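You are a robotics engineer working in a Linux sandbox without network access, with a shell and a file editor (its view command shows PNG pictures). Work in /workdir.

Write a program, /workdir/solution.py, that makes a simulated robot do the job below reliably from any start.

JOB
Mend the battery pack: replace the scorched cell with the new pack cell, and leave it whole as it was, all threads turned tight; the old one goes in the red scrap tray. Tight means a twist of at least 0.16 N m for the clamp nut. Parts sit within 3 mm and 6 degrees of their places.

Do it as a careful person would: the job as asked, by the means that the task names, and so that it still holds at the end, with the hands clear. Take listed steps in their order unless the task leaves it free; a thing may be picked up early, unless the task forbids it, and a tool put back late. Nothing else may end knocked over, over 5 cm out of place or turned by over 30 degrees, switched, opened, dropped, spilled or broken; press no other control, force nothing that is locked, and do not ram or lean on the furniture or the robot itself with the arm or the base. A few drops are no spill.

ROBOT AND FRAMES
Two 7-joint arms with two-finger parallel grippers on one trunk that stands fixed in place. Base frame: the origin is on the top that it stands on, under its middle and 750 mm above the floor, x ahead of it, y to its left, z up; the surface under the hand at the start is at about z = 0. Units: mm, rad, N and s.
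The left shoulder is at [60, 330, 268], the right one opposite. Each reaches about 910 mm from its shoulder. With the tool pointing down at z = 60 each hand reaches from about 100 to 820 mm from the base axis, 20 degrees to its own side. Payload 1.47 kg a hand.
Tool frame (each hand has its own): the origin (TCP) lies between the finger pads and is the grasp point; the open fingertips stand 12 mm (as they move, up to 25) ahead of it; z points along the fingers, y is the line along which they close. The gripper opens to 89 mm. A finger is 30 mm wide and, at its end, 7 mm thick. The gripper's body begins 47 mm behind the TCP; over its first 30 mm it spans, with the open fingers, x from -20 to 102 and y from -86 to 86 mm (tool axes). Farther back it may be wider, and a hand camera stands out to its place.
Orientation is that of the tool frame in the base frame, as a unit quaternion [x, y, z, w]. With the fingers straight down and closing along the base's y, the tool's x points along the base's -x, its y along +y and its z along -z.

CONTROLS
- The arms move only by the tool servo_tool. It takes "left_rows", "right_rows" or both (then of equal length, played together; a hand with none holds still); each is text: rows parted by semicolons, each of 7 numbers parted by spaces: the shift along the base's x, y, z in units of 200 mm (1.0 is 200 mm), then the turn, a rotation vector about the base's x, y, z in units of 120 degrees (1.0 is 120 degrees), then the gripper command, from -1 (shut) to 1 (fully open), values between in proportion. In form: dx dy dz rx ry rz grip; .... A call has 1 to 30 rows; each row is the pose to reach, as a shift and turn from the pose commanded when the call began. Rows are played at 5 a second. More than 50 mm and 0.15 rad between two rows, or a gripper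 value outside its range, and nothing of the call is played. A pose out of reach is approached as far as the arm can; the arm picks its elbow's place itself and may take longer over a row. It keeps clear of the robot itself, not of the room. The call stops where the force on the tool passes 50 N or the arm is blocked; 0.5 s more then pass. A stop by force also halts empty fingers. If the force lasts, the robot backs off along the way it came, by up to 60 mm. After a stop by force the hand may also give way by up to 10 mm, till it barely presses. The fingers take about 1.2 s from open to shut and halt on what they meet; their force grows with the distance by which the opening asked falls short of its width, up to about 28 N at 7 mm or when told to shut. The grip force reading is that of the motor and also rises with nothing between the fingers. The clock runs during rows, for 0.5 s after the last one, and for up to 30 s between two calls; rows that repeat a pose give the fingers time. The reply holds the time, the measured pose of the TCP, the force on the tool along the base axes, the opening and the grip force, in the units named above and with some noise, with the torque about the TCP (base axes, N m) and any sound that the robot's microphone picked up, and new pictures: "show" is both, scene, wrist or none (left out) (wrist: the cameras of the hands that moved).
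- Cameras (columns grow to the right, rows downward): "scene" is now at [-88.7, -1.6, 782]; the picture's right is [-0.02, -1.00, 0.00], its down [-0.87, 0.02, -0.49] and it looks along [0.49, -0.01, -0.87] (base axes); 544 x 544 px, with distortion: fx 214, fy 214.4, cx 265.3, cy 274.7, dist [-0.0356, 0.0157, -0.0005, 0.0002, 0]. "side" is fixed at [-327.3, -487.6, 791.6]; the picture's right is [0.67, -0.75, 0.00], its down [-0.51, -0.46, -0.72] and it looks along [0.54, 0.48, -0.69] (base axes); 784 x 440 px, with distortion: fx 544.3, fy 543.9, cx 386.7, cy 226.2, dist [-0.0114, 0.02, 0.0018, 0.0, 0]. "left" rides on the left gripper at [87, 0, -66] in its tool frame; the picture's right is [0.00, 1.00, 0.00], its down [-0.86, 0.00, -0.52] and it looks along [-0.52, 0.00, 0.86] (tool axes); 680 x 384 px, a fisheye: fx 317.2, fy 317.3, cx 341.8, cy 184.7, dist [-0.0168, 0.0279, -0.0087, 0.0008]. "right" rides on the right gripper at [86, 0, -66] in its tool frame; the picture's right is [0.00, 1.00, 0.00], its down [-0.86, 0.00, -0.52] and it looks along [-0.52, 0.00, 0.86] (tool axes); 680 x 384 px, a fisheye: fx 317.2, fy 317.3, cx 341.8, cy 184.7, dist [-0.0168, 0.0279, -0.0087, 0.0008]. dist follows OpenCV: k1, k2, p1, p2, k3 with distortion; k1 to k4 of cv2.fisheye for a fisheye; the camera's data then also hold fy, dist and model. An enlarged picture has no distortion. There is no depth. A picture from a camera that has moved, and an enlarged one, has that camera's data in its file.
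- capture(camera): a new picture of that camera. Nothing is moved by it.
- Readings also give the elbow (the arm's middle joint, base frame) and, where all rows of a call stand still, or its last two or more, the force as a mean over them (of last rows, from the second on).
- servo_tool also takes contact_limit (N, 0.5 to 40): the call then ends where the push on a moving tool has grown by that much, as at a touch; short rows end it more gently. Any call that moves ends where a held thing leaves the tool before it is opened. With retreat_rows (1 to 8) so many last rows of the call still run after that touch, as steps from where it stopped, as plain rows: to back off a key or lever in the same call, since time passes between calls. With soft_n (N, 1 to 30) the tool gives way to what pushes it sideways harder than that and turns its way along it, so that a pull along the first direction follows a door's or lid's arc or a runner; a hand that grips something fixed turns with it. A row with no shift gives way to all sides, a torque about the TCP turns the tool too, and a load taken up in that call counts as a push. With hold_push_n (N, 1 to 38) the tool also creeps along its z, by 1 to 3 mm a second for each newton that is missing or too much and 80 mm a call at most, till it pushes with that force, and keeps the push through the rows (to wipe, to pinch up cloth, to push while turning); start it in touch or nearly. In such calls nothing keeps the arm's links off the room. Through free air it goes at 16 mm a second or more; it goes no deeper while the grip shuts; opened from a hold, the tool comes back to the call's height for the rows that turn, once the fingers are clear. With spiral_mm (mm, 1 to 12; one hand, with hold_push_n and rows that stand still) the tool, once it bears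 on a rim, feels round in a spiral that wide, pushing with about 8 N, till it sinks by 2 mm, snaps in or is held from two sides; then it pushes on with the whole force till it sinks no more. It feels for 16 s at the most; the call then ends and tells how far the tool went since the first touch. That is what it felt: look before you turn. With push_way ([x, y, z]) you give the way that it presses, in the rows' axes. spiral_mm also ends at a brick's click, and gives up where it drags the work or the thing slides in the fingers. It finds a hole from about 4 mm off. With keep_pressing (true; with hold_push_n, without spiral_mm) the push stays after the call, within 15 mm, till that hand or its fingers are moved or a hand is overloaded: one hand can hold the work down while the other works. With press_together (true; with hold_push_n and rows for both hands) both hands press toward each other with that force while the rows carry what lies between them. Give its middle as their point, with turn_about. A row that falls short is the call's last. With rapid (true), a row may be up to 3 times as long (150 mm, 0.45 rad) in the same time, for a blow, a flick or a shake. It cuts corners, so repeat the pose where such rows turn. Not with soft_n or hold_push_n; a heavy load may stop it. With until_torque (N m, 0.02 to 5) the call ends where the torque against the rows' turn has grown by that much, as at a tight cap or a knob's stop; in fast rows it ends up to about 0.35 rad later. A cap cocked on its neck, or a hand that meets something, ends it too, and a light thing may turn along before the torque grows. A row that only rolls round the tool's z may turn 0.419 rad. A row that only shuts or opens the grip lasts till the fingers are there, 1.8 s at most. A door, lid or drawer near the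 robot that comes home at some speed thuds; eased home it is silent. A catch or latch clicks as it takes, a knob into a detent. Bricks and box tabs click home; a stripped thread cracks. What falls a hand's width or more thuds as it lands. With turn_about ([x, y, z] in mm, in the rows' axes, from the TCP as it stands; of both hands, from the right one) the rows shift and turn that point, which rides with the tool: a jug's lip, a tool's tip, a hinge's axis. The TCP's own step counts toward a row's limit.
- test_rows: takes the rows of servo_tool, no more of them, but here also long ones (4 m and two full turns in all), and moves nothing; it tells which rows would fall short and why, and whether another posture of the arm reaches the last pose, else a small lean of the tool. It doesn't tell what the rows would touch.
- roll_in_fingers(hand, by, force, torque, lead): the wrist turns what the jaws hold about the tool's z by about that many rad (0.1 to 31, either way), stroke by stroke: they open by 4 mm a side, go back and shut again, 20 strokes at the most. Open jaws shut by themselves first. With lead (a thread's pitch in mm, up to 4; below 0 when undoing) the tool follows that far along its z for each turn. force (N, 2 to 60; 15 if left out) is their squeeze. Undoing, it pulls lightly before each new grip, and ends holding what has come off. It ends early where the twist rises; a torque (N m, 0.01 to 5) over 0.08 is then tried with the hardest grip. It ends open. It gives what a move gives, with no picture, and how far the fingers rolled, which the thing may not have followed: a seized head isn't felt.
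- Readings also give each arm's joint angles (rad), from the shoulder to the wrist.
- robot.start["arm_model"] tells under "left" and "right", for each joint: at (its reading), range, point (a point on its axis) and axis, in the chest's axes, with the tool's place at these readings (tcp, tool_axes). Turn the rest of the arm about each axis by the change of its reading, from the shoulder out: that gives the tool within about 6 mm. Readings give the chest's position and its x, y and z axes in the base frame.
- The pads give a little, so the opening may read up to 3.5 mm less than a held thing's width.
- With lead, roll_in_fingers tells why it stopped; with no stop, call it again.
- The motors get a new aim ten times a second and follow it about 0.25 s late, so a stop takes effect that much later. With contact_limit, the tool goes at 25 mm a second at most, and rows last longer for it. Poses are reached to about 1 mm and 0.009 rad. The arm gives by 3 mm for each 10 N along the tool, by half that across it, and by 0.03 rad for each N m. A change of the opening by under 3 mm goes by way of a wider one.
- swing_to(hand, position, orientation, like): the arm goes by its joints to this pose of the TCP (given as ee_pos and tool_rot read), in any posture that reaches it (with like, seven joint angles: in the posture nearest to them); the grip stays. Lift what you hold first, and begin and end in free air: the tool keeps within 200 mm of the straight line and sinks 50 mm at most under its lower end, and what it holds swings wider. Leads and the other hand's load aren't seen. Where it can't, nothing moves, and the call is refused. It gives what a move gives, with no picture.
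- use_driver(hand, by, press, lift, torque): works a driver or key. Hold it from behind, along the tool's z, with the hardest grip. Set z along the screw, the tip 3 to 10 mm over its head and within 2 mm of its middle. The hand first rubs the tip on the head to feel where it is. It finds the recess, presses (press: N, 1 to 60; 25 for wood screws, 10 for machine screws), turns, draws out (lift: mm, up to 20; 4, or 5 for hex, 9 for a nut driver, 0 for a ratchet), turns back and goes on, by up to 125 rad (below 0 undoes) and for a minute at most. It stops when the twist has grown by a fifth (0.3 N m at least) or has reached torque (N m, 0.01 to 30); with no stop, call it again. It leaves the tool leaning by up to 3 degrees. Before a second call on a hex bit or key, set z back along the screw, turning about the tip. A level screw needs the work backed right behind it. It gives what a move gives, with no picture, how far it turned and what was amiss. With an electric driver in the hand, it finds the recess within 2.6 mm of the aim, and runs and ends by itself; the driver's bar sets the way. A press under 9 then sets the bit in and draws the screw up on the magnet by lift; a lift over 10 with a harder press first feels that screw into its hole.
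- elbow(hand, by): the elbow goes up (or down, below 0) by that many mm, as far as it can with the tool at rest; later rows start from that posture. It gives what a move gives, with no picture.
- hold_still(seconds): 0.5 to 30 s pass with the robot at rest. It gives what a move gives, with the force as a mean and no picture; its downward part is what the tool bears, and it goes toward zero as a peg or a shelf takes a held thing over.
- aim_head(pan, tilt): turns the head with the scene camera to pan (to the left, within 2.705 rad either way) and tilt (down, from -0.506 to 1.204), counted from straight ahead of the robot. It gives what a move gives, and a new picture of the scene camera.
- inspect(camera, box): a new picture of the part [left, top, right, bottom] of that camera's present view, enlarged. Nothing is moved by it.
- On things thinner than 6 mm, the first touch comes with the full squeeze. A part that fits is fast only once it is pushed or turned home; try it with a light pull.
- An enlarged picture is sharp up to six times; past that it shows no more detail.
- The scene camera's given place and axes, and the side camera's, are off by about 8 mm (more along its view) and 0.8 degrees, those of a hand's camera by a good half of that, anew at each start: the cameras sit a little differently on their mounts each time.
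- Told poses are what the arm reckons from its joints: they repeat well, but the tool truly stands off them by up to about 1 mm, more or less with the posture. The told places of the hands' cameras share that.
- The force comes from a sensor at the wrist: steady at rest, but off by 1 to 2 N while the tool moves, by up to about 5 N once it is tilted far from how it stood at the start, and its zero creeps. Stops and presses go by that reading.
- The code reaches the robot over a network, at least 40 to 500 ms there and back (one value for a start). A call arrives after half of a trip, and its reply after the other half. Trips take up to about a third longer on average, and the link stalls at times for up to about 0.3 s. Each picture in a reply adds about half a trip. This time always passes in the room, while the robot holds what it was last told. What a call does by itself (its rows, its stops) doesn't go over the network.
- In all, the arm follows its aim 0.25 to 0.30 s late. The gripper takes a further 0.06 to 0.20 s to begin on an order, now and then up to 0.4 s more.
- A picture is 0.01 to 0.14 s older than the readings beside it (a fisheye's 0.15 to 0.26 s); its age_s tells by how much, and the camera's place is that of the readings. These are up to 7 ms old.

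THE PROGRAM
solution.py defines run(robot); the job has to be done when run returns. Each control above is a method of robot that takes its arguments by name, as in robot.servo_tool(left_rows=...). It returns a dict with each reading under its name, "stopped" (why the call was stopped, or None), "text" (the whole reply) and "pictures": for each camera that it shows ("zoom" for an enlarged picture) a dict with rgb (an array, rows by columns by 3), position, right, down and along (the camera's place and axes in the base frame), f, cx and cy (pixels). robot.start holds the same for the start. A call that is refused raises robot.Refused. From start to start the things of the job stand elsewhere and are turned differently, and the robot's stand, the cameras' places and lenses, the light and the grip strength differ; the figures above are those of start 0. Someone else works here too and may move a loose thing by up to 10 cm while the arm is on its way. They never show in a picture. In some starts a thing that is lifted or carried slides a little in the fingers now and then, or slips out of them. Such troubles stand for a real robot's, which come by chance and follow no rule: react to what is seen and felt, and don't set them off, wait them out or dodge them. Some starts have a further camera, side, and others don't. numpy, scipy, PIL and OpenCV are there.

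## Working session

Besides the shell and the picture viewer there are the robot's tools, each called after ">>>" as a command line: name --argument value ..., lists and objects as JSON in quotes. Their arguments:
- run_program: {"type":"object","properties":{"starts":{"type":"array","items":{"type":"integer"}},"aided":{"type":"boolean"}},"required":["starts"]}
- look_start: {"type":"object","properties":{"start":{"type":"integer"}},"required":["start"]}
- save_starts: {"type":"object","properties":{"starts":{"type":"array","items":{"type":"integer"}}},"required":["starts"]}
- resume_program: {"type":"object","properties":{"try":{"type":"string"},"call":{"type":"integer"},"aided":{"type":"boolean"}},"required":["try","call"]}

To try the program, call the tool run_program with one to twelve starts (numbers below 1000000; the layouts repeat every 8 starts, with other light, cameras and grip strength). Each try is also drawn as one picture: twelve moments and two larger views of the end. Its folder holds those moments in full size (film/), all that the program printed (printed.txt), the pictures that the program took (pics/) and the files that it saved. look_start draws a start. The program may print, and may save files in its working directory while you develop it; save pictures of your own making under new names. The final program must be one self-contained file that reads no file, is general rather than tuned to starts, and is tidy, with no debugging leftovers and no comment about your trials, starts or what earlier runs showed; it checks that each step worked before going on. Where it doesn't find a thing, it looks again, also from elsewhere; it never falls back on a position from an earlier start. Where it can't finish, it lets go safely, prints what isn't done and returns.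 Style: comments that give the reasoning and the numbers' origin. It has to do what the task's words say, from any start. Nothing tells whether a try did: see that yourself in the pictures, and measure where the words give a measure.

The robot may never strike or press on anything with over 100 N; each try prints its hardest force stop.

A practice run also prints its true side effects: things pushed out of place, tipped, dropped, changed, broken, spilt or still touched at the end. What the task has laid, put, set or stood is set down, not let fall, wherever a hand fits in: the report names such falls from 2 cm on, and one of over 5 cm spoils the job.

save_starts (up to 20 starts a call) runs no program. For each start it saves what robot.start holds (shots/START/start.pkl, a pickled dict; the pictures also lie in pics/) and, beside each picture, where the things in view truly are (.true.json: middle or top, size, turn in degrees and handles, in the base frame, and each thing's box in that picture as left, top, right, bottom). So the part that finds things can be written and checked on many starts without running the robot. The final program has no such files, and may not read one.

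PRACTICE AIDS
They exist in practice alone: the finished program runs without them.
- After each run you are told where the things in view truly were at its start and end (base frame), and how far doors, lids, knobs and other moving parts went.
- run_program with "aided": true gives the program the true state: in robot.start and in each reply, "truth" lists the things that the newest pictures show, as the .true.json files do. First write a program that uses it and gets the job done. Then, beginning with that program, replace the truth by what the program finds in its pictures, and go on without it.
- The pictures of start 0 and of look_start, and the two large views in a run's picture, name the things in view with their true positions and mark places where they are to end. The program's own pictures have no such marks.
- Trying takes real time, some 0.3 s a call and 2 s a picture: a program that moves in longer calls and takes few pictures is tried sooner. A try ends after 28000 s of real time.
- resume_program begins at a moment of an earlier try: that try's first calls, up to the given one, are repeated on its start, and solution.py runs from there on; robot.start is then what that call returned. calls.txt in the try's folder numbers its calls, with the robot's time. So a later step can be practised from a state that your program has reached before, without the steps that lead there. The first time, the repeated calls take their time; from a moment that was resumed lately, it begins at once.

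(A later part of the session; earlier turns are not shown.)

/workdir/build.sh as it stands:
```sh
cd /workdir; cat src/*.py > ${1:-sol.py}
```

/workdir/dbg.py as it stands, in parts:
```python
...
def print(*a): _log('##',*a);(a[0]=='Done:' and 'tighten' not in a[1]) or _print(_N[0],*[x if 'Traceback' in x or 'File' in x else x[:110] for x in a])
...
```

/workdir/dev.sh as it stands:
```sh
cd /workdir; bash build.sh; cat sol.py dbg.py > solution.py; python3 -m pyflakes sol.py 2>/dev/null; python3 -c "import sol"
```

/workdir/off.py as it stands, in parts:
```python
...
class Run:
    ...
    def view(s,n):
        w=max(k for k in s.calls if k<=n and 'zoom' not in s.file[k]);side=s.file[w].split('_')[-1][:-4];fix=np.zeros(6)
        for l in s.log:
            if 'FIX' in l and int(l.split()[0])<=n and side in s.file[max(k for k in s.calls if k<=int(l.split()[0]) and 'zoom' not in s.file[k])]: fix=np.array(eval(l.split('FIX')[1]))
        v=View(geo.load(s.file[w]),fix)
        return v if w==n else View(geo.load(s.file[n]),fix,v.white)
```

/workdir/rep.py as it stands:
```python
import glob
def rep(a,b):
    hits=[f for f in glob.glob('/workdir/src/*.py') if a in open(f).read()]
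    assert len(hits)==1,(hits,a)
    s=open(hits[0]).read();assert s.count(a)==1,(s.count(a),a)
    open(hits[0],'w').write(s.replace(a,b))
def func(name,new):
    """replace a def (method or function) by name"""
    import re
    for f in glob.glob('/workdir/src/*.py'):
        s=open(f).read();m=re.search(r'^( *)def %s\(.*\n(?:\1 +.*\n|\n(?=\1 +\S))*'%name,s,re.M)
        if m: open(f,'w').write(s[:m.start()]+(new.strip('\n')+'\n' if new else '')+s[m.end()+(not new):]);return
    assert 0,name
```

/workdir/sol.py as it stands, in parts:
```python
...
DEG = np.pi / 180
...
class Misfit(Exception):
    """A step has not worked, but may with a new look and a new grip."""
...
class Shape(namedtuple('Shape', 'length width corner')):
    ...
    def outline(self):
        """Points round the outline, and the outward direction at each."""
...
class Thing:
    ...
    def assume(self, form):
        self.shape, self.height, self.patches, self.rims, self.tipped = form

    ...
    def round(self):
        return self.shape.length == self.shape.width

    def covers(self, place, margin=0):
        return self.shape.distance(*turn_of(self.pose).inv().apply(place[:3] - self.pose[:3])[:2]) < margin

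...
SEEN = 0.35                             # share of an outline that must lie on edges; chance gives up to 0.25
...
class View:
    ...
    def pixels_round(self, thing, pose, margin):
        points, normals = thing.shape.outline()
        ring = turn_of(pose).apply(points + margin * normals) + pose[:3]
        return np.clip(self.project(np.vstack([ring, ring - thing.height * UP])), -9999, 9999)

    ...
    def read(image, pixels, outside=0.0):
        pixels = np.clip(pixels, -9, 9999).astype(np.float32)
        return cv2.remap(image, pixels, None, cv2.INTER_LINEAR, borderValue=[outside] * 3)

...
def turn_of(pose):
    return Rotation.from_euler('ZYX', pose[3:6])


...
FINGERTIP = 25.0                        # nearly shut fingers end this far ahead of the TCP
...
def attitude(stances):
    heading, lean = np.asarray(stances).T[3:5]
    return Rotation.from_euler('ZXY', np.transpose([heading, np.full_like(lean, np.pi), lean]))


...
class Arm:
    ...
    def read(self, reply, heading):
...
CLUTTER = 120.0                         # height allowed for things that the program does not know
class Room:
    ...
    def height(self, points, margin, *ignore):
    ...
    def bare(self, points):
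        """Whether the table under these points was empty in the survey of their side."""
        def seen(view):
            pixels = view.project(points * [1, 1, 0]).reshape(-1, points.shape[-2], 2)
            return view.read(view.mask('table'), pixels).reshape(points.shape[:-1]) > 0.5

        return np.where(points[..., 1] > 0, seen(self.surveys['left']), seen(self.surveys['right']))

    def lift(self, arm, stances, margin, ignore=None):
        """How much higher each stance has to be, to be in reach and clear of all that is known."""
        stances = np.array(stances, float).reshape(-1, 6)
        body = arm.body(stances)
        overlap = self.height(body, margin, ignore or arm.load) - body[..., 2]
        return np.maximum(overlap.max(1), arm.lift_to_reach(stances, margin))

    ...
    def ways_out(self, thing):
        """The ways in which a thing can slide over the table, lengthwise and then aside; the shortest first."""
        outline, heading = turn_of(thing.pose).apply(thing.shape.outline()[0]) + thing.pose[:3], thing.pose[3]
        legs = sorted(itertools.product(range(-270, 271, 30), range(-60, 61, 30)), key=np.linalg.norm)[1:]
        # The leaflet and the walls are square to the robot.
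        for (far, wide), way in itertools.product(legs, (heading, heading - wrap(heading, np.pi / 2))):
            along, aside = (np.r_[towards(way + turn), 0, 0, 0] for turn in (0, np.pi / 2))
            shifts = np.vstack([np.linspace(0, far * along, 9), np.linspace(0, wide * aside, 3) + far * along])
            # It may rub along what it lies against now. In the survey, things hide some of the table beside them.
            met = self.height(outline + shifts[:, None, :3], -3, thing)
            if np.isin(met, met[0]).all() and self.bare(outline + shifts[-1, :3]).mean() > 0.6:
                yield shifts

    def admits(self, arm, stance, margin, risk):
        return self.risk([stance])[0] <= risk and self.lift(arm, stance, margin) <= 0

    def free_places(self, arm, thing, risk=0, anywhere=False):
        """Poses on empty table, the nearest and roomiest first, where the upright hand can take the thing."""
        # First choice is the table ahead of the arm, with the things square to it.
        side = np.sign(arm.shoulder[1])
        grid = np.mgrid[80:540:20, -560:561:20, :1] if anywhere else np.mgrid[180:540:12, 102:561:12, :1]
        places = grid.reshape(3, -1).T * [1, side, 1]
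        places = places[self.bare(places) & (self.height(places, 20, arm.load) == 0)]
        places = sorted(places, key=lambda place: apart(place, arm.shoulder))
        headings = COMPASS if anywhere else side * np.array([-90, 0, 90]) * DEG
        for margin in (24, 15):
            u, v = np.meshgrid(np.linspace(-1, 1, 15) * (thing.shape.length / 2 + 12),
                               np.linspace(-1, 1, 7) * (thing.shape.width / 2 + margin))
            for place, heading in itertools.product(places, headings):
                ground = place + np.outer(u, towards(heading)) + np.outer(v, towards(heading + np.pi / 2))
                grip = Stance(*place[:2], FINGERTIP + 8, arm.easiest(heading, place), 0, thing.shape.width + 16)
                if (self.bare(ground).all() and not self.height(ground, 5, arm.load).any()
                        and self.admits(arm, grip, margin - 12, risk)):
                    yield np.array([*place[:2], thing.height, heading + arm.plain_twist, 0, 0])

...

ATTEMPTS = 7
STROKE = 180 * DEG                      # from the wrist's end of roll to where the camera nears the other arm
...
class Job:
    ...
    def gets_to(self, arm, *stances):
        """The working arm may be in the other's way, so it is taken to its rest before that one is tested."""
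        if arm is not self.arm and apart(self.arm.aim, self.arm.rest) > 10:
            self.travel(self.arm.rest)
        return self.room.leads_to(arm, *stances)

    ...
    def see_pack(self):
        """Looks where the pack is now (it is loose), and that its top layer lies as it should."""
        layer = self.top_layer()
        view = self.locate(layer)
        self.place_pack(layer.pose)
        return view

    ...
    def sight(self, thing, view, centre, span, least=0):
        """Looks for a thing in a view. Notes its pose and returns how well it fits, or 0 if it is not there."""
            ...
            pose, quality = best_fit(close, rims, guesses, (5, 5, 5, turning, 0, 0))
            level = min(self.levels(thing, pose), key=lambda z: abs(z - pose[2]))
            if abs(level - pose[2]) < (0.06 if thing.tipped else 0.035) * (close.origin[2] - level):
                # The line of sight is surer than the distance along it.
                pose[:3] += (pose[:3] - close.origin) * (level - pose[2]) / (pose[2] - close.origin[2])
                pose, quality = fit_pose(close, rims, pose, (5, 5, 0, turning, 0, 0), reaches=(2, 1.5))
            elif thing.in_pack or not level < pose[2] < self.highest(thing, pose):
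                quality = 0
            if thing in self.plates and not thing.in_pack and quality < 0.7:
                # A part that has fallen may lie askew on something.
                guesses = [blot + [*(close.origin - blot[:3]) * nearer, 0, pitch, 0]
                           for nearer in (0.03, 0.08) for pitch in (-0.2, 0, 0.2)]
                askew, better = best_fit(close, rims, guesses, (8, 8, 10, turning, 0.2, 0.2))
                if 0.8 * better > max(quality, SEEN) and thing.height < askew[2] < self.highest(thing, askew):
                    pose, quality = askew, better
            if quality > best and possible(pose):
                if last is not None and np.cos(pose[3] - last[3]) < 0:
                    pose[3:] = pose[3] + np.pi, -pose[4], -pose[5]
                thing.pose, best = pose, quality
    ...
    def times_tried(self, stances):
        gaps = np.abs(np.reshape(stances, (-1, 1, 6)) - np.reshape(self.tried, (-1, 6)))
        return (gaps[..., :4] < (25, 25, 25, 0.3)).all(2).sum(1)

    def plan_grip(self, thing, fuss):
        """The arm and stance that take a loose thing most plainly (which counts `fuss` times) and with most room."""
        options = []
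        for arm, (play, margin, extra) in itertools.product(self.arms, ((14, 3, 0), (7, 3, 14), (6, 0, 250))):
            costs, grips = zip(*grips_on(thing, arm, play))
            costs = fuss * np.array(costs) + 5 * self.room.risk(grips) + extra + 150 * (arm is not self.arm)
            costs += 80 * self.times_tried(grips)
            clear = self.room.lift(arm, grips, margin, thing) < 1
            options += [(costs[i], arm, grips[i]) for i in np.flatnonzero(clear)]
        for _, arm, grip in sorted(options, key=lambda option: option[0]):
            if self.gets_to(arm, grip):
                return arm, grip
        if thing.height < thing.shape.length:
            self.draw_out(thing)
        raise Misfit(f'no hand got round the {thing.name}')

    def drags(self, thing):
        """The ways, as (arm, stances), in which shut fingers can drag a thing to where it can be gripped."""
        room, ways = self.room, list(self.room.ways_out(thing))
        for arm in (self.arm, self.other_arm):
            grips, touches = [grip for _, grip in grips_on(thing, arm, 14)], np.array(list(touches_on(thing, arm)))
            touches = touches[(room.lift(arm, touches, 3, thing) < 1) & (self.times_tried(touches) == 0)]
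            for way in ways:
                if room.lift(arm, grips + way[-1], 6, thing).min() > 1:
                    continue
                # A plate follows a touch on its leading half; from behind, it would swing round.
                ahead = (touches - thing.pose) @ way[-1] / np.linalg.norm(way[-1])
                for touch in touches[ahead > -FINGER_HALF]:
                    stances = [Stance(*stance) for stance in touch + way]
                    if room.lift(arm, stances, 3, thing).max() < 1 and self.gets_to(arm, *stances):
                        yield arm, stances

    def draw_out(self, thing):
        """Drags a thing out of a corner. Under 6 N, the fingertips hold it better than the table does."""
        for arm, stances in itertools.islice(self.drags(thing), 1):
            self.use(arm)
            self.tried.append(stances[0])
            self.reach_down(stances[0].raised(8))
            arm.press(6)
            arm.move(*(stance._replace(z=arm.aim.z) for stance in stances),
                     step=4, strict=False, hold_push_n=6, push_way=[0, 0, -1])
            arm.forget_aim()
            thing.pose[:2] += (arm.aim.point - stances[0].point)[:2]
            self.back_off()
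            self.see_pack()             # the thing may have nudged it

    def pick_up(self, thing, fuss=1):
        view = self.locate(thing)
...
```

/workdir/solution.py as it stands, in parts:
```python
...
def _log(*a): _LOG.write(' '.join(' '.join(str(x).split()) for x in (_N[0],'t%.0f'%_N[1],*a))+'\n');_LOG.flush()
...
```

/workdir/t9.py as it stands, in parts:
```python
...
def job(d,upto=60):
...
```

View /workdir/m.png

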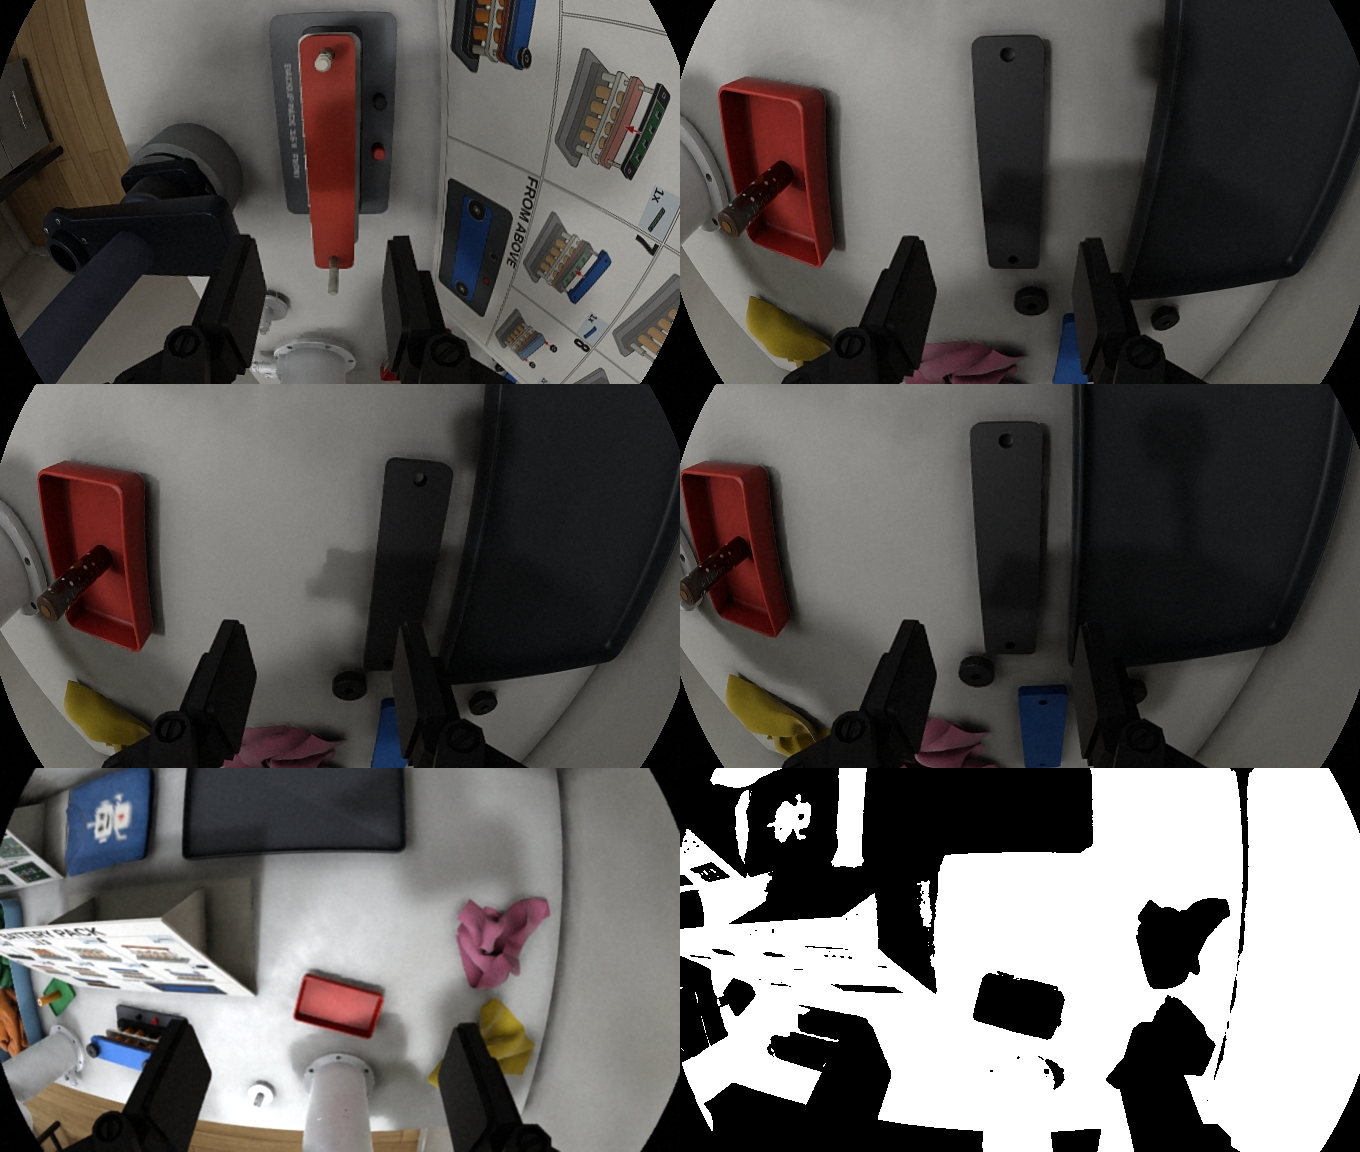

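```bash
cd /workdir && cp -r src src_bak71 && cat t32.py && python3 t32.py 2>&1 | cut -c1-200 > t32_before.txt; cat t32_before.txt; cat > p6.py <<'E'
from rep import *
func('risk','''
    def unknown(self, stances, parts):
        """How high these parts of the hand are over things that the program does not know, for each stance."""
        stances = np.array(stances, float)
        points = stances[:, None, :3] + parts @ attitude(stances).inv().as_matrix()
        return np.where(self.bare(points) | (self.height(points, 10) > 0), np.inf, points[..., 2])

    def risk(self, stances):
        """How deep the gripper's body and the camera dip into where unknown things may be."""
        housing = np.array([(x, y, -67) for x in (75, 100, 125) for y in range(-36, 37, 18)]
                           + [(x, y, -47) for x in (-20, 20) for y in range(-60, 61, 20)])
        return np.maximum(CLUTTER + 10 - self.unknown(stances, housing), 0).mean(1)

    def cramps(self, grips):
        """Whether a fingertip, with 3 mm to spare, would come down on an unknown thing as low as a tray's rim."""
        tips = np.array([(x, side * (grips[0][5] / 2 + 10), FINGERTIP) for x in (-15, 0, 15) for side in (-1, 1)])
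        return self.unknown(grips, tips).min(1) < 25
''')
rep('''            costs += 80 * self.times_tried(grips)
''','''            costs += 80 * self.times_tried(grips) + (230 if self.tried else 16) * self.room.cramps(grips)
''')
rep('''        for _, arm, grip in sorted(options, key=lambda option: option[0]):
            if self.gets_to(arm, grip):
                return arm, grip
        if thing.height < thing.shape.length:
            self.draw_out(thing)
        raise Misfit(f'no hand got round the {thing.name}')
''','''        for _, arm, grip in sorted(options, key=lambda option: option[0]):
            if self.gets_to(arm, grip):
                # A shadow looks like a thing in the survey, so a cramped grip gets one try.
                if self.room.cramps([grip])[0] and any(thing.covers(stance.point, 10) for stance in self.tried):
                    self.draw_out(thing)
                return arm, grip
        self.draw_out(thing)
        raise Misfit(f'no hand got round the {thing.name}')
''')
rep('''                if room.lift(arm, grips + way[-1], 6, thing).min() > 1:
''','''                if np.all((room.lift(arm, grips + way[-1], 6, thing) > 1) | room.cramps(grips + way[-1])):
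''')
rep('''        """Drags a thing out of a corner. Under 6 N, the fingertips hold it better than the table does."""
        for arm, stances in itertools.islice(self.drags(thing), 1):
''','''        """Drags a flat thing out of a corner, if it can. Under 6 N, the fingertips hold it better than the table."""
        if thing.height > thing.shape.length:
            return
        for arm, stances in self.drags(thing):
''')
rep('''            self.see_pack()             # the thing may have nudged it
''','''            self.see_pack()             # the thing may have nudged it
            raise Misfit(f'the {thing.name} had to be dragged clear first')
''')
rep("ATTEMPTS = 7","ATTEMPTS = 9")
E
python3 p6.py; bash build.sh; python3 t32.py 2>&1 | cut -c1-200; cat > t42.py <<'E'
from t9 import *
import sol
r,j=job('runs/071_start106',414);b=j.plates[2];b.fallen=True;b.assume(b.forms[2]);a=j.arm=j.arms[1]
for p in j.plates[:2]: p.in_pack=True
fits=[];fp=sol.fit_pose
def fp2(*a,**k):
    r=fp(*a,**k);fits.append(r);return r
sol.fit_pose=fp2
p0=np.array([414,-348,11,87*DEG,0,0.])
for w,z in ((416,422),(431,437),(446,452),(461,467)):
    b.pose=p0.copy();fits.clear();a.zoom=lambda *k:r.view(z);print(j.sight(b,r.view(w),b.pose,110),b.pose[:3],b.pose[3:]/DEG,[(round(p[2]),round(q,2)) for p,q in fits[:5]])
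    print('   ',fp(r.view(z),b.rims,p0,(5,5,0,.1,0,0),reaches=(2,1.5)))
b.pose=p0.copy();j.travel=lambda *a:None
arm,g=j.plan_grip(b,1);print(np.array(g),j.room.cramps([g]))
j.tried.append(g);t=time.time();arm,st=next(j.drags(b));print(np.array(st[0]),np.array(st[-1]),time.time()-t)
E
python3 t42.py
```

```text
from t9 import *
class Dragged(Exception): pass
def attempt(j,t):
    def draw(thing):
        for d in j.drags(thing): raise Dragged(d)
    j.draw_out=draw;j.arm=j.arms[1];j.arm.aim=j.above(t,t.pose);j.arms[0].aim=j.arms[0].rest
    try: a,g=j.plan_grip(t,1);return 'ok','%s lean %d off %d'%(a.side[0],g.lean/DEG,apart(g,t.pose))
    except Dragged as e:
        a,S=e.args[0];s=S[0];return 'drag','%s head %d lean %d off %d by %s %s'%(a.side[0],s.heading/DEG,round(s.lean/DEG),apart(s,t.pose),(S[8].point-s.point)[:2].round(),(S[-1].point-S[8].point)[:2].round())
    except Misfit: return 'FAIL',''
CASES=(('053_start84',222,0,None),('061_start70',9999,1,None),('061_start73',9999,3,None),('061_start74',9999,3,None),('061_start75',9999,3,None),('061_start72',300,0,(217,-201,88)),('048_start70',9999,1,(193,-5,74)),('053_start79',60,0,(200,-67,96)),('053_start84',60,3,(104,-69,4)),('053_start84',60,0,(300,-207,0)),('053_start84',60,1,(207,0,90)),('053_start84',60,1,(207,47,90)),('053_start84',60,0,(211,47,90)),('053_start84',60,0,(211,-20,90)),('053_start83',60,2,(180,0,90)),('053_start83',60,3,(179,-10,90)))
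def case(d,upto,k,p):
    r,j=job('runs/'+d,upto);j.travel=lambda s:setattr(j.arm,'aim',s);t=j.plates[k]
    for u in j.nuts+j.plates[k:]:
        if u.in_pack: u.in_pack=False;u.pose=None
    if p: t.pose=np.array([p[0],p[1],t.height,p[2]*DEG,0,0])
    return j,t
if __name__=='__main__':
  for c in CASES:
    j,t=case(*c);t0=time.time();print(c[0],t.name,t.pose[:2],'foot',j.room.drawing[0]-26,attempt(j,t),'%.0fs'%(time.time()-t0))
053_start84 bus bar [ 100.7 -317.1] foot 218.2 ('drag', 'l head 68 lean -30 off 70 by [-9. 59.] [0. 0.]') 3s
061_start70 pressure pad [206.8  -4.9] foot 223.10000000000002 ('drag', 'r head -91 lean 15 off 10 by [  -4. -120.] [-30.   1.]') 1s
061_start73 lid [196.8 -60.7] foot 219.0 ('drag', 'r head 180 lean 0 off 0 by [  0. -60.] [-30.  -0.]') 1s
061_start74 lid [201.  -31.6] foot 220.60000000000002 ('drag', 'l head -152 lean 0 off 30 by [  -5. -120.] [-30.   1.]') 2s
061_start75 lid [181.5 -97.3] foot 206.8 ('drag', 'l head 65 lean 0 off 0 by [ -0. -90.] [-30.   0.]') 2s
061_start72 bus bar [ 217. -201.] foot 223.5 ('ok', 'l lean -10 off 36') 0s
048_start70 pressure pad [193.  -5.] foot 223.10000000000002 ('drag', 'r head 134 lean 0 off 0 by [  0. -30.] [0. 0.]') 1s
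053_start79 bus bar [200. -67.] foot 220.0 ('drag', 'r head 96 lean 0 off 64 by [-16. 149.] [0. 0.]') 1s
053_start84 lid [104. -69.] foot 218.2 ('drag', 'r head 94 lean 0 off 66 by [0. 0.] [  4. -60.]') 1s
053_start84 bus bar [ 300. -207.] foot 218.2 ('drag', 'r head 89 lean 55 off 24 by [0. 0.] [  0. -60.]') 1s
053_start84 pressure pad [207.   0.] foot 218.2 ('drag', 'r head -90 lean 15 off 30 by [   0. -120.] [-30.   0.]') 1s
053_start84 pressure pad [207.  47.] foot 218.2 ('drag', 'l head -89 lean 0 off 52 by [   0. -180.] [-30.   0.]') 2s
053_start84 bus bar [211.  47.] foot 218.2 ('FAIL', '') 1s
053_start84 bus bar [211. -20.] foot 218.2 ('drag', 'l head 59 lean 30 off 10 by [  0. -60.] [-30.   0.]') 1s
053_start83 protection board [180.   0.] foot 209.2 ('drag', 'r head 89 lean 0 off 0 by [  0. 180.] [0. 0.]') 1s
053_start83 lid [179. -10.] foot 209.2 ('drag', 'r head 180 lean 15 off 0 by [  0. 180.] [-30.   0.]') 1s
053_start84 bus bar [ 100.7 -317.1] foot 218.2 ('drag', 'l head 68 lean -30 off 70 by [-9. 59.] [0. 0.]') 3s
061_start70 pressure pad [206.8  -4.9] foot 223.10000000000002 ('drag', 'r head -91 lean 15 off 10 by [  -4. -120.] [-30.   1.]') 1s
061_start73 lid [196.8 -60.7] foot 219.0 ('drag', 'r head 180 lean 0 off 0 by [  0. -60.] [-30.  -0.]') 1s
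061_start74 lid [201.  -31.6] foot 220.60000000000002 ('drag', 'l head -152 lean 0 off 30 by [  -5. -120.] [-30.   1.]') 2s
061_start75 lid [181.5 -97.3] foot 206.8 ('drag', 'l head 65 lean 0 off 0 by [ -0. -90.] [-30.   0.]') 2s
061_start72 bus bar [ 217. -201.] foot 223.5 ('ok', 'l lean -10 off 36') 0s
048_start70 pressure pad [193.  -5.] foot 223.10000000000002 ('drag', 'r head 74 lean 0 off 30 by [-25. -87.] [0. 0.]') 1s
053_start79 bus bar [200. -67.] foot 220.0 ('drag', 'r head 96 lean 0 off 64 by [-16. 149.] [0. 0.]') 1s
053_start84 lid [104. -69.] foot 218.2 ('drag', 'r head 94 lean 0 off 66 by [0. 0.] [  4. -60.]') 1s
053_start84 bus bar [ 300. -207.] foot 218.2 ('drag', 'r head 89 lean 55 off 24 by [0. 0.] [  0. -60.]') 1s
053_start84 pressure pad [207.   0.] foot 218.2 ('drag', 'r head -90 lean 15 off 30 by [   0. -120.] [-30.   0.]') 1s
053_start84 pressure pad [207.  47.] foot 218.2 ('drag', 'l head -89 lean 0 off 52 by [   0. -180.] [-30.   0.]') 2s
053_start84 bus bar [211.  47.] foot 218.2 ('FAIL', '') 2s
053_start84 bus bar [211. -20.] foot 218.2 ('drag', 'l head 0 lean 30 off 65 by [  0. -90.] [-30.   0.]') 1s
053_start83 protection board [180.   0.] foot 209.2 ('drag', 'r head 89 lean 0 off 0 by [  0. 180.] [0. 0.]') 1s
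053_start83 lid [179. -10.] foot 209.2 ('drag', 'r head 180 lean 15 off 0 by [  0. 180.] [-30.   0.]') 1s
0.78125 [ 414.4  -348.04   17.01] [86.85 -3.93  0.71] [(11, np.float64(0.69)), (12, np.float64(0.69)), (12, np.float64(0.67)), (11, np.float64(0.6)), (17, np.float64(0.78))]
    (array([ 413.34, -348.46,   11.  ,    1.53,    0.  ,    0.  ]), np.float64(0.6354166666666666))
0.75 [ 414.83 -347.93   18.21] [86.64 -4.71  1.07] [(12, np.float64(0.53)), (12, np.float64(0.53)), (11, np.float64(0.58)), (11, np.float64(0.53)), (18, np.float64(0.71))]
    (array([ 413.46, -348.67,   11.  ,    1.53,    0.  ,    0.  ]), np.float64(0.5416666666666666))
0.78125 [ 414.65 -347.88   18.18] [86.69 -4.54  1.83] [(12, np.float64(0.59)), (12, np.float64(0.59)), (11, np.float64(0.68)), (11, np.float64(0.59)), (18, np.float64(0.78))]
    (array([ 413.32, -348.5 ,   11.  ,    1.53,    0.  ,    0.  ]), np.float64(0.5833333333333334))
0.78125 [ 414.61 -347.9    17.94] [86.69 -4.39  1.01] [(12, np.float64(0.54)), (12, np.float64(0.54)), (11, np.float64(0.62)), (11, np.float64(0.58)), (19, np.float64(0.76))]
    (array([ 413.36, -348.47,   11.  ,    1.53,    0.  ,    0.  ]), np.float64(0.59375))
[ 414.   -348.     26.3     1.52    0.     48.  ] [False]
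[ 414.   -348.     36.      2.04    0.      0.  ] [ 384.04 -346.43   36.      2.04    0.      0.  ] 0.690178632736206
```

```bash
cd /workdir && cat > p7.py <<'E'
from rep import *
rep('''        """Whether a fingertip, with 3 mm to spare, would come down on an unknown thing as low as a tray's rim."""
        tips = np.array([(x, side * (grips[0][5] / 2 + 10), FINGERTIP) for x in (-15, 0, 15) for side in (-1, 1)])
        return self.unknown(grips, tips).min(1) < 25
''','''        """Whether a finger would come down on an unknown thing as low as a tray's rim, where it is 13 mm thick."""
        tips = np.array([(x, side * (grips[0][5] / 2 + 16), FINGERTIP) for x in (-15, 0, 15) for side in (-1, 1)])
        return self.unknown(grips, tips).min(1) < 25
''')
rep('''    def lift(self, arm, stances, margin, ignore=None):''','''    def empty(self, points, ignore):
        return self.bare(points).all() and not self.height(points, 5, ignore).any()

    def lift(self, arm, stances, margin, ignore=None):''')
rep('''                if (self.bare(ground).all() and not self.height(ground, 5, arm.load).any()
                        and self.admits(arm, grip, margin - 12, risk)):''','''                if self.empty(ground, arm.load) and self.admits(arm, grip, margin - 12, risk):''')
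rep('''            if thing in self.plates and not thing.in_pack and quality < 0.7:
                # A part that has fallen may lie askew on something.
''','''            # A loose plate may lie askew on something. On empty table, only a shadow makes it look so.
            enough = SEEN if self.room.empty(thing.outline_at(pose), thing) else 0.7
            if thing in self.plates and not thing.in_pack and quality < enough:
''')
rep('''    def covers(self, place, margin=0):''','''    def outline_at(self, pose, margin=0):
        points, normals = self.shape.outline()
        return turn_of(pose).apply(points + margin * normals) + pose[:3]

    def covers(self, place, margin=0):''')
rep('''        points, normals = thing.shape.outline()
        ring = turn_of(pose).apply(points + margin * normals) + pose[:3]
''','''        ring = thing.outline_at(pose, margin)
''')
rep("outline, heading = turn_of(thing.pose).apply(thing.shape.outline()[0]) + thing.pose[:3], thing.pose[3]","outline, heading = thing.outline_at(thing.pose), thing.pose[3]")
E
python3 p7.py; bash build.sh; python3 t42.py; python3 t32.py 2>&1 | cut -c1-200 | diff - t32_before.txt
```

```text
0.6041666666666666 [ 413.32 -348.6    11.  ] [87.44  0.    0.  ] [(11, np.float64(0.69)), (12, np.float64(0.69)), (12, np.float64(0.67)), (11, np.float64(0.6))]
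    (array([ 413.34, -348.46,   11.  ,    1.53,    0.  ,    0.  ]), np.float64(0.6354166666666666))
0.53125 [ 413.47 -348.67   11.  ] [87.48  0.    0.  ] [(12, np.float64(0.53)), (12, np.float64(0.53)), (11, np.float64(0.58)), (11, np.float64(0.53)), (11, np.float64(0.09))]
    (array([ 413.46, -348.67,   11.  ,    1.53,    0.  ,    0.  ]), np.float64(0.5416666666666666))
0.59375 [ 413.32 -348.52   11.  ] [87.48  0.    0.  ] [(12, np.float64(0.59)), (12, np.float64(0.59)), (11, np.float64(0.68)), (11, np.float64(0.59)), (11, np.float64(0.08))]
    (array([ 413.32, -348.5 ,   11.  ,    1.53,    0.  ,    0.  ]), np.float64(0.5833333333333334))
0.5833333333333334 [ 413.35 -348.52   11.  ] [87.45  0.    0.  ] [(12, np.float64(0.54)), (12, np.float64(0.54)), (11, np.float64(0.62)), (11, np.float64(0.58)), (11, np.float64(0.12))]
    (array([ 413.36, -348.47,   11.  ,    1.53,    0.  ,    0.  ]), np.float64(0.59375))
[ 414.   -348.     26.3     1.52    0.     41.  ] [False]
[ 414.   -348.     36.      2.04    0.      0.  ] [ 384.04 -346.43   36.      2.04    0.      0.  ] 0.6929430961608887
7c7
< 048_start70 pressure pad [193.  -5.] foot 223.10000000000002 ('drag', 'r head 74 lean 0 off 30 by [-25. -87.] [0. 0.]') 1s
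---
> 048_start70 pressure pad [193.  -5.] foot 223.10000000000002 ('drag', 'r head 134 lean 0 off 0 by [  0. -30.] [0. 0.]') 1s
13,14c13,14
< 053_start84 bus bar [211.  47.] foot 218.2 ('FAIL', '') 2s
< 053_start84 bus bar [211. -20.] foot 218.2 ('drag', 'l head 0 lean 30 off 65 by [  0. -90.] [-30.   0.]') 1s
---
> 053_start84 bus bar [211.  47.] foot 218.2 ('FAIL', '') 1s
> 053_start84 bus bar [211. -20.] foot 218.2 ('drag', 'l head 59 lean 30 off 10 by [  0. -60.] [-30.   0.]') 1s
```

```bash
cd /workdir && cat > p8.py <<'E'
from rep import *
rep('''                # A shadow looks like a thing in the survey, so a cramped grip gets one try.
                if self.room.cramps([grip])[0] and any(thing.covers(stance.point, 10) for stance in self.tried):
''','''                # A shadow looks like a thing in the survey, so a cramped grip gets a try. Each miss asks for more room.
                misses = sum(thing.covers(stance.point, 10) for stance in self.tried)
                if misses and self.room.cramps([grip._replace(opening=grip.opening + 14 * misses)])[0]:
''')
E
python3 p8.py; bash build.sh; awk 'length>120' sol.py; cat mkinj.sh inj2.py; python3 - <<'E'
import glob,re
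for f in sorted(glob.glob('runs/0[2-7]*/log.txt')):
    L=open(f).read().split('\n')
    if any('INJ' in l or 'DROP' in l for l in L): continue
    g=None
    for i,l in enumerate(L):
        if 'grasp/set_opening' in l: g=l
        if 'slipped out' in l and g:
            p=[x for x in L[:i] if ' f [' in x][-1]
            print(f[5:17],l.split('the ')[1].split(' slipped')[0],'dt',int(l.split()[1][1:])-int(g.split()[1][1:]),p.split()[2][-45:],p.split('[')[1].split(']')[0])
E
```

```text
cd /workdir; bash dev.sh; cat inj2.py plans.py >> solution.py; cat >> solution.py <<'F'
_steps=Job.steps
Job.steps=lambda s:_steps(s)[:-3]
F

# ---- fault injection (practice only)
import os as _os
_PLAN=[]
_travel=Job.travel
def _travel2(s,goal):
    a=s.arm
    if a.load and _PLAN and a.load.name==_PLAN[0][0] and apart(a.aim,goal)>60 and (len(_PLAN)>4)==s.old_cell.in_pack:
        if _PLAN[0][1]>0: _PLAN[0][1]-=1
        else:
            f=_PLAN.pop(0)[2];way=s.room.route(a,goal);P=np.array(way)
            k=int(f);end=Stance(*(P[k]+(f-k)*(P[min(k+1,3)]-P[k])));_log('## INJECT',a.load.name,_p(end))
            play=a.play
            def p2(rows,o):
                if np.allclose(rows[-1][:5],end[:5]): rows=rows[:-3]+[r._replace(opening=a.load.shape.width+5) for r in rows[-3:]]+[rows[-1]._replace(opening=a.load.shape.width+5)]*min(3,30-len(rows))
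                return play(rows,o)
            a.play=p2
            try: a.move(*way[:k+1],end)
            finally: del a.play
            a.set_opening(0)
    return _travel(s,goal)
Job.travel=_travel2
_run2=run
def run(robot):
    key=tuple(np.round(robot.start['left_ee_pos']).astype(int).tolist());_log('KEY',key,_os.getcwd())
    t=[t for t in robot.start['truth'] if t['name']=='red scrap tray'][0]['top']
    lay=int(np.argmin([apart(t,p) for p in ((200,-357),(189,-347),(210,-329),(204,-347),(183,-311),(225,-331),(200,-299),(223,-371))]))
    _PLAN.extend(map(list,PLANS[lay]));_run2(robot)
023_start30/ right nut dt 52 back_off 127.6 -29.4 196.3
023_start36/ bus bar dt 10 take_off/park/set_down/travel  486.8 -654. 60.2
023_start36/ new cell dt 2 install/pick_up/take 221.4 301.4 116.2
023_start37/ pressure pad dt 10 take_off/park/set_down/travel  510. -533.8 61. 
029_start48/ bus bar dt 5 take_off/take/lift_load/lift_out 125.3 40.2 156.5
029_start50/ protection board dt 6 install/pick_up/take/lift_load/lift_out  438.9 -534.3 61.2
029_start51/ protection board dt 6 take_off/take/lift_load/lift_out 107.2 -11. 155.8
029_start52/ protection board dt 8 install/insert/bring_over/travel  288.5 -310.1 156.3
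029_start53/ protection board dt 6 install/pick_up/take/lift_load/lift_out  438.9 -533.3 60.8
039_start59/ bus bar dt 15 take_off/park/set_down/_travel2/travel  312.4 -329.4 89.5
041_start63/ new cell dt 25 back_off/park/set_down 347.5 377.9 103.8
041_start65/ protection board dt 10 take_off/park/set_down/travel  170.7 -103.8 154.8
041_start67/ lid dt 12 install/insert/bring_over/travel 117.5 -40.1 181. 
041_start68/ scorched cell dt 5 scrap/take/lift_load/lift_out 133.7 34.7 139.5
046_start71/ protection board dt 15 take_off/park/set_down/travel  432.1 -546. 61.8
053_start78/ protection board dt 13 install/insert/bring_over/travel 128.9 39.5 160. 
053_start78/ lid dt 9 install/insert/bring_over/travel  316.8 -331.4 158.8
053_start80/ scorched cell dt 4 scrap/take/lift_load/lift_out 126.2 30.8 102.1
053_start84/ bus bar dt 12 take_off/park/set_down/travel  229.3 -239.1 163.3
053_start85/ bus bar dt 12 take_off/park/set_down/travel  276.3 -450.5 87.2
065_start74/ lid dt 13 install/fetch/turn_over/travel 230.9 90.3 334.4
067_start86/ lid dt 5 install/fetch/pick_up/take/lift_load/lift_out  504.1 -534.9 60.7
067_start90/ bus bar dt 7 install/insert/bring_over/travel  247.9 -369.6 162. 
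067_start92/ scorched cell dt 10 scrap/locate/lookouts/travel  176.4 -265. 262. 
070_start98/ lid dt 11 take_off/park/set_down/travel  389.1 -405.5 166.9
070_start99/ protection board dt 12 take_off/park/set_down/travel  328. -319.1 176.6
071_start106 protection board dt 8 take_off/park/set_down/travel  162.5 -105.6 202.9
```

```bash
cd /workdir && cat plans.py; cp plans.py plans_old.py; cat > plans.py <<'E'
class _Plans:
    def __getitem__(s,lay):
        g=np.random.default_rng(int(_time.time()*1000)%100000)
        out=[(n,0,float(g.uniform(0.0,1.7))) for n in ('lid','protection board','pressure pad','bus bar')]
        out+=[(n,0,float(g.uniform(0.5,2.2))) for n in ('bus bar','pressure pad','protection board','lid')]
        _log('PLAN',out);return out
PLANS=_Plans()
E
bash mkinj.sh; python3 -c "import ast;ast.parse(open('solution.py').read())"
```

```text
PLANS={0: [('lid', 0, 0.81), ('protection board', 0, 1.5), ('pressure pad', 0, 1.32), ('bus bar', 0, 1.39), ('bus bar', 0, 0.91), ('pressure pad', 0, 1.9), ('protection board', 0, 1.9), ('lid', 0, 1.81)], 1: [('lid', 0, 0.49), ('protection board', 0, 1.35), ('pressure pad', 0, 1.32), ('bus bar', 0, 1.21), ('bus bar', 0, 1.15), ('pressure pad', 0, 1.3), ('protection board', 0, 0.57), ('lid', 0, 0.96)], 2: [('lid', 0, 0.29), ('protection board', 0, 1.62), ('pressure pad', 0, 0.18), ('bus bar', 0, 0.19), ('bus bar', 0, 1.79), ('pressure pad', 0, 1.85), ('protection board', 0, 1.65), ('lid', 0, 1.36)], 3: [('lid', 0, 0.43), ('protection board', 0, 1.74), ('pressure pad', 0, 1.03), ('bus bar', 0, 1.38), ('bus bar', 0, 0.19), ('pressure pad', 0, 0.36), ('protection board', 0, 1.37), ('lid', 0, 1.81)], 4: [('lid', 0, 0.58), ('protection board', 0, 0.49), ('pressure pad', 0, 0.63), ('bus bar', 0, 1.14), ('bus bar', 0, 0.47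), ('pressure pad', 0, 0.3), ('protection board', 0, 1.08), ('lid', 0, 1.25)], 5: [('lid', 0, 1.04), ('protection board', 0, 1.72), ('pressure pad', 0, 0.61), ('bus bar', 0, 0.99), ('bus bar', 0, 1.26), ('pressure pad', 0, 1.62), ('protection board', 0, 1.86), ('lid', 0, 1.22)], 6: [('lid', 0, 1.49), ('protection board', 0, 1.28), ('pressure pad', 0, 0.35), ('bus bar', 0, 1.57), ('bus bar', 0, 0.38), ('pressure pad', 0, 1.22), ('protection board', 0, 0.79), ('lid', 0, 1.71)], 7: [('lid', 0, 1.88), ('protection board', 0, 0.63), ('pressure pad', 0, 1.77), ('bus bar', 0, 1.75), ('bus bar', 0, 0.55), ('pressure pad', 0, 0.97), ('protection board', 0, 1.54), ('lid', 0, 1.84)]}
```

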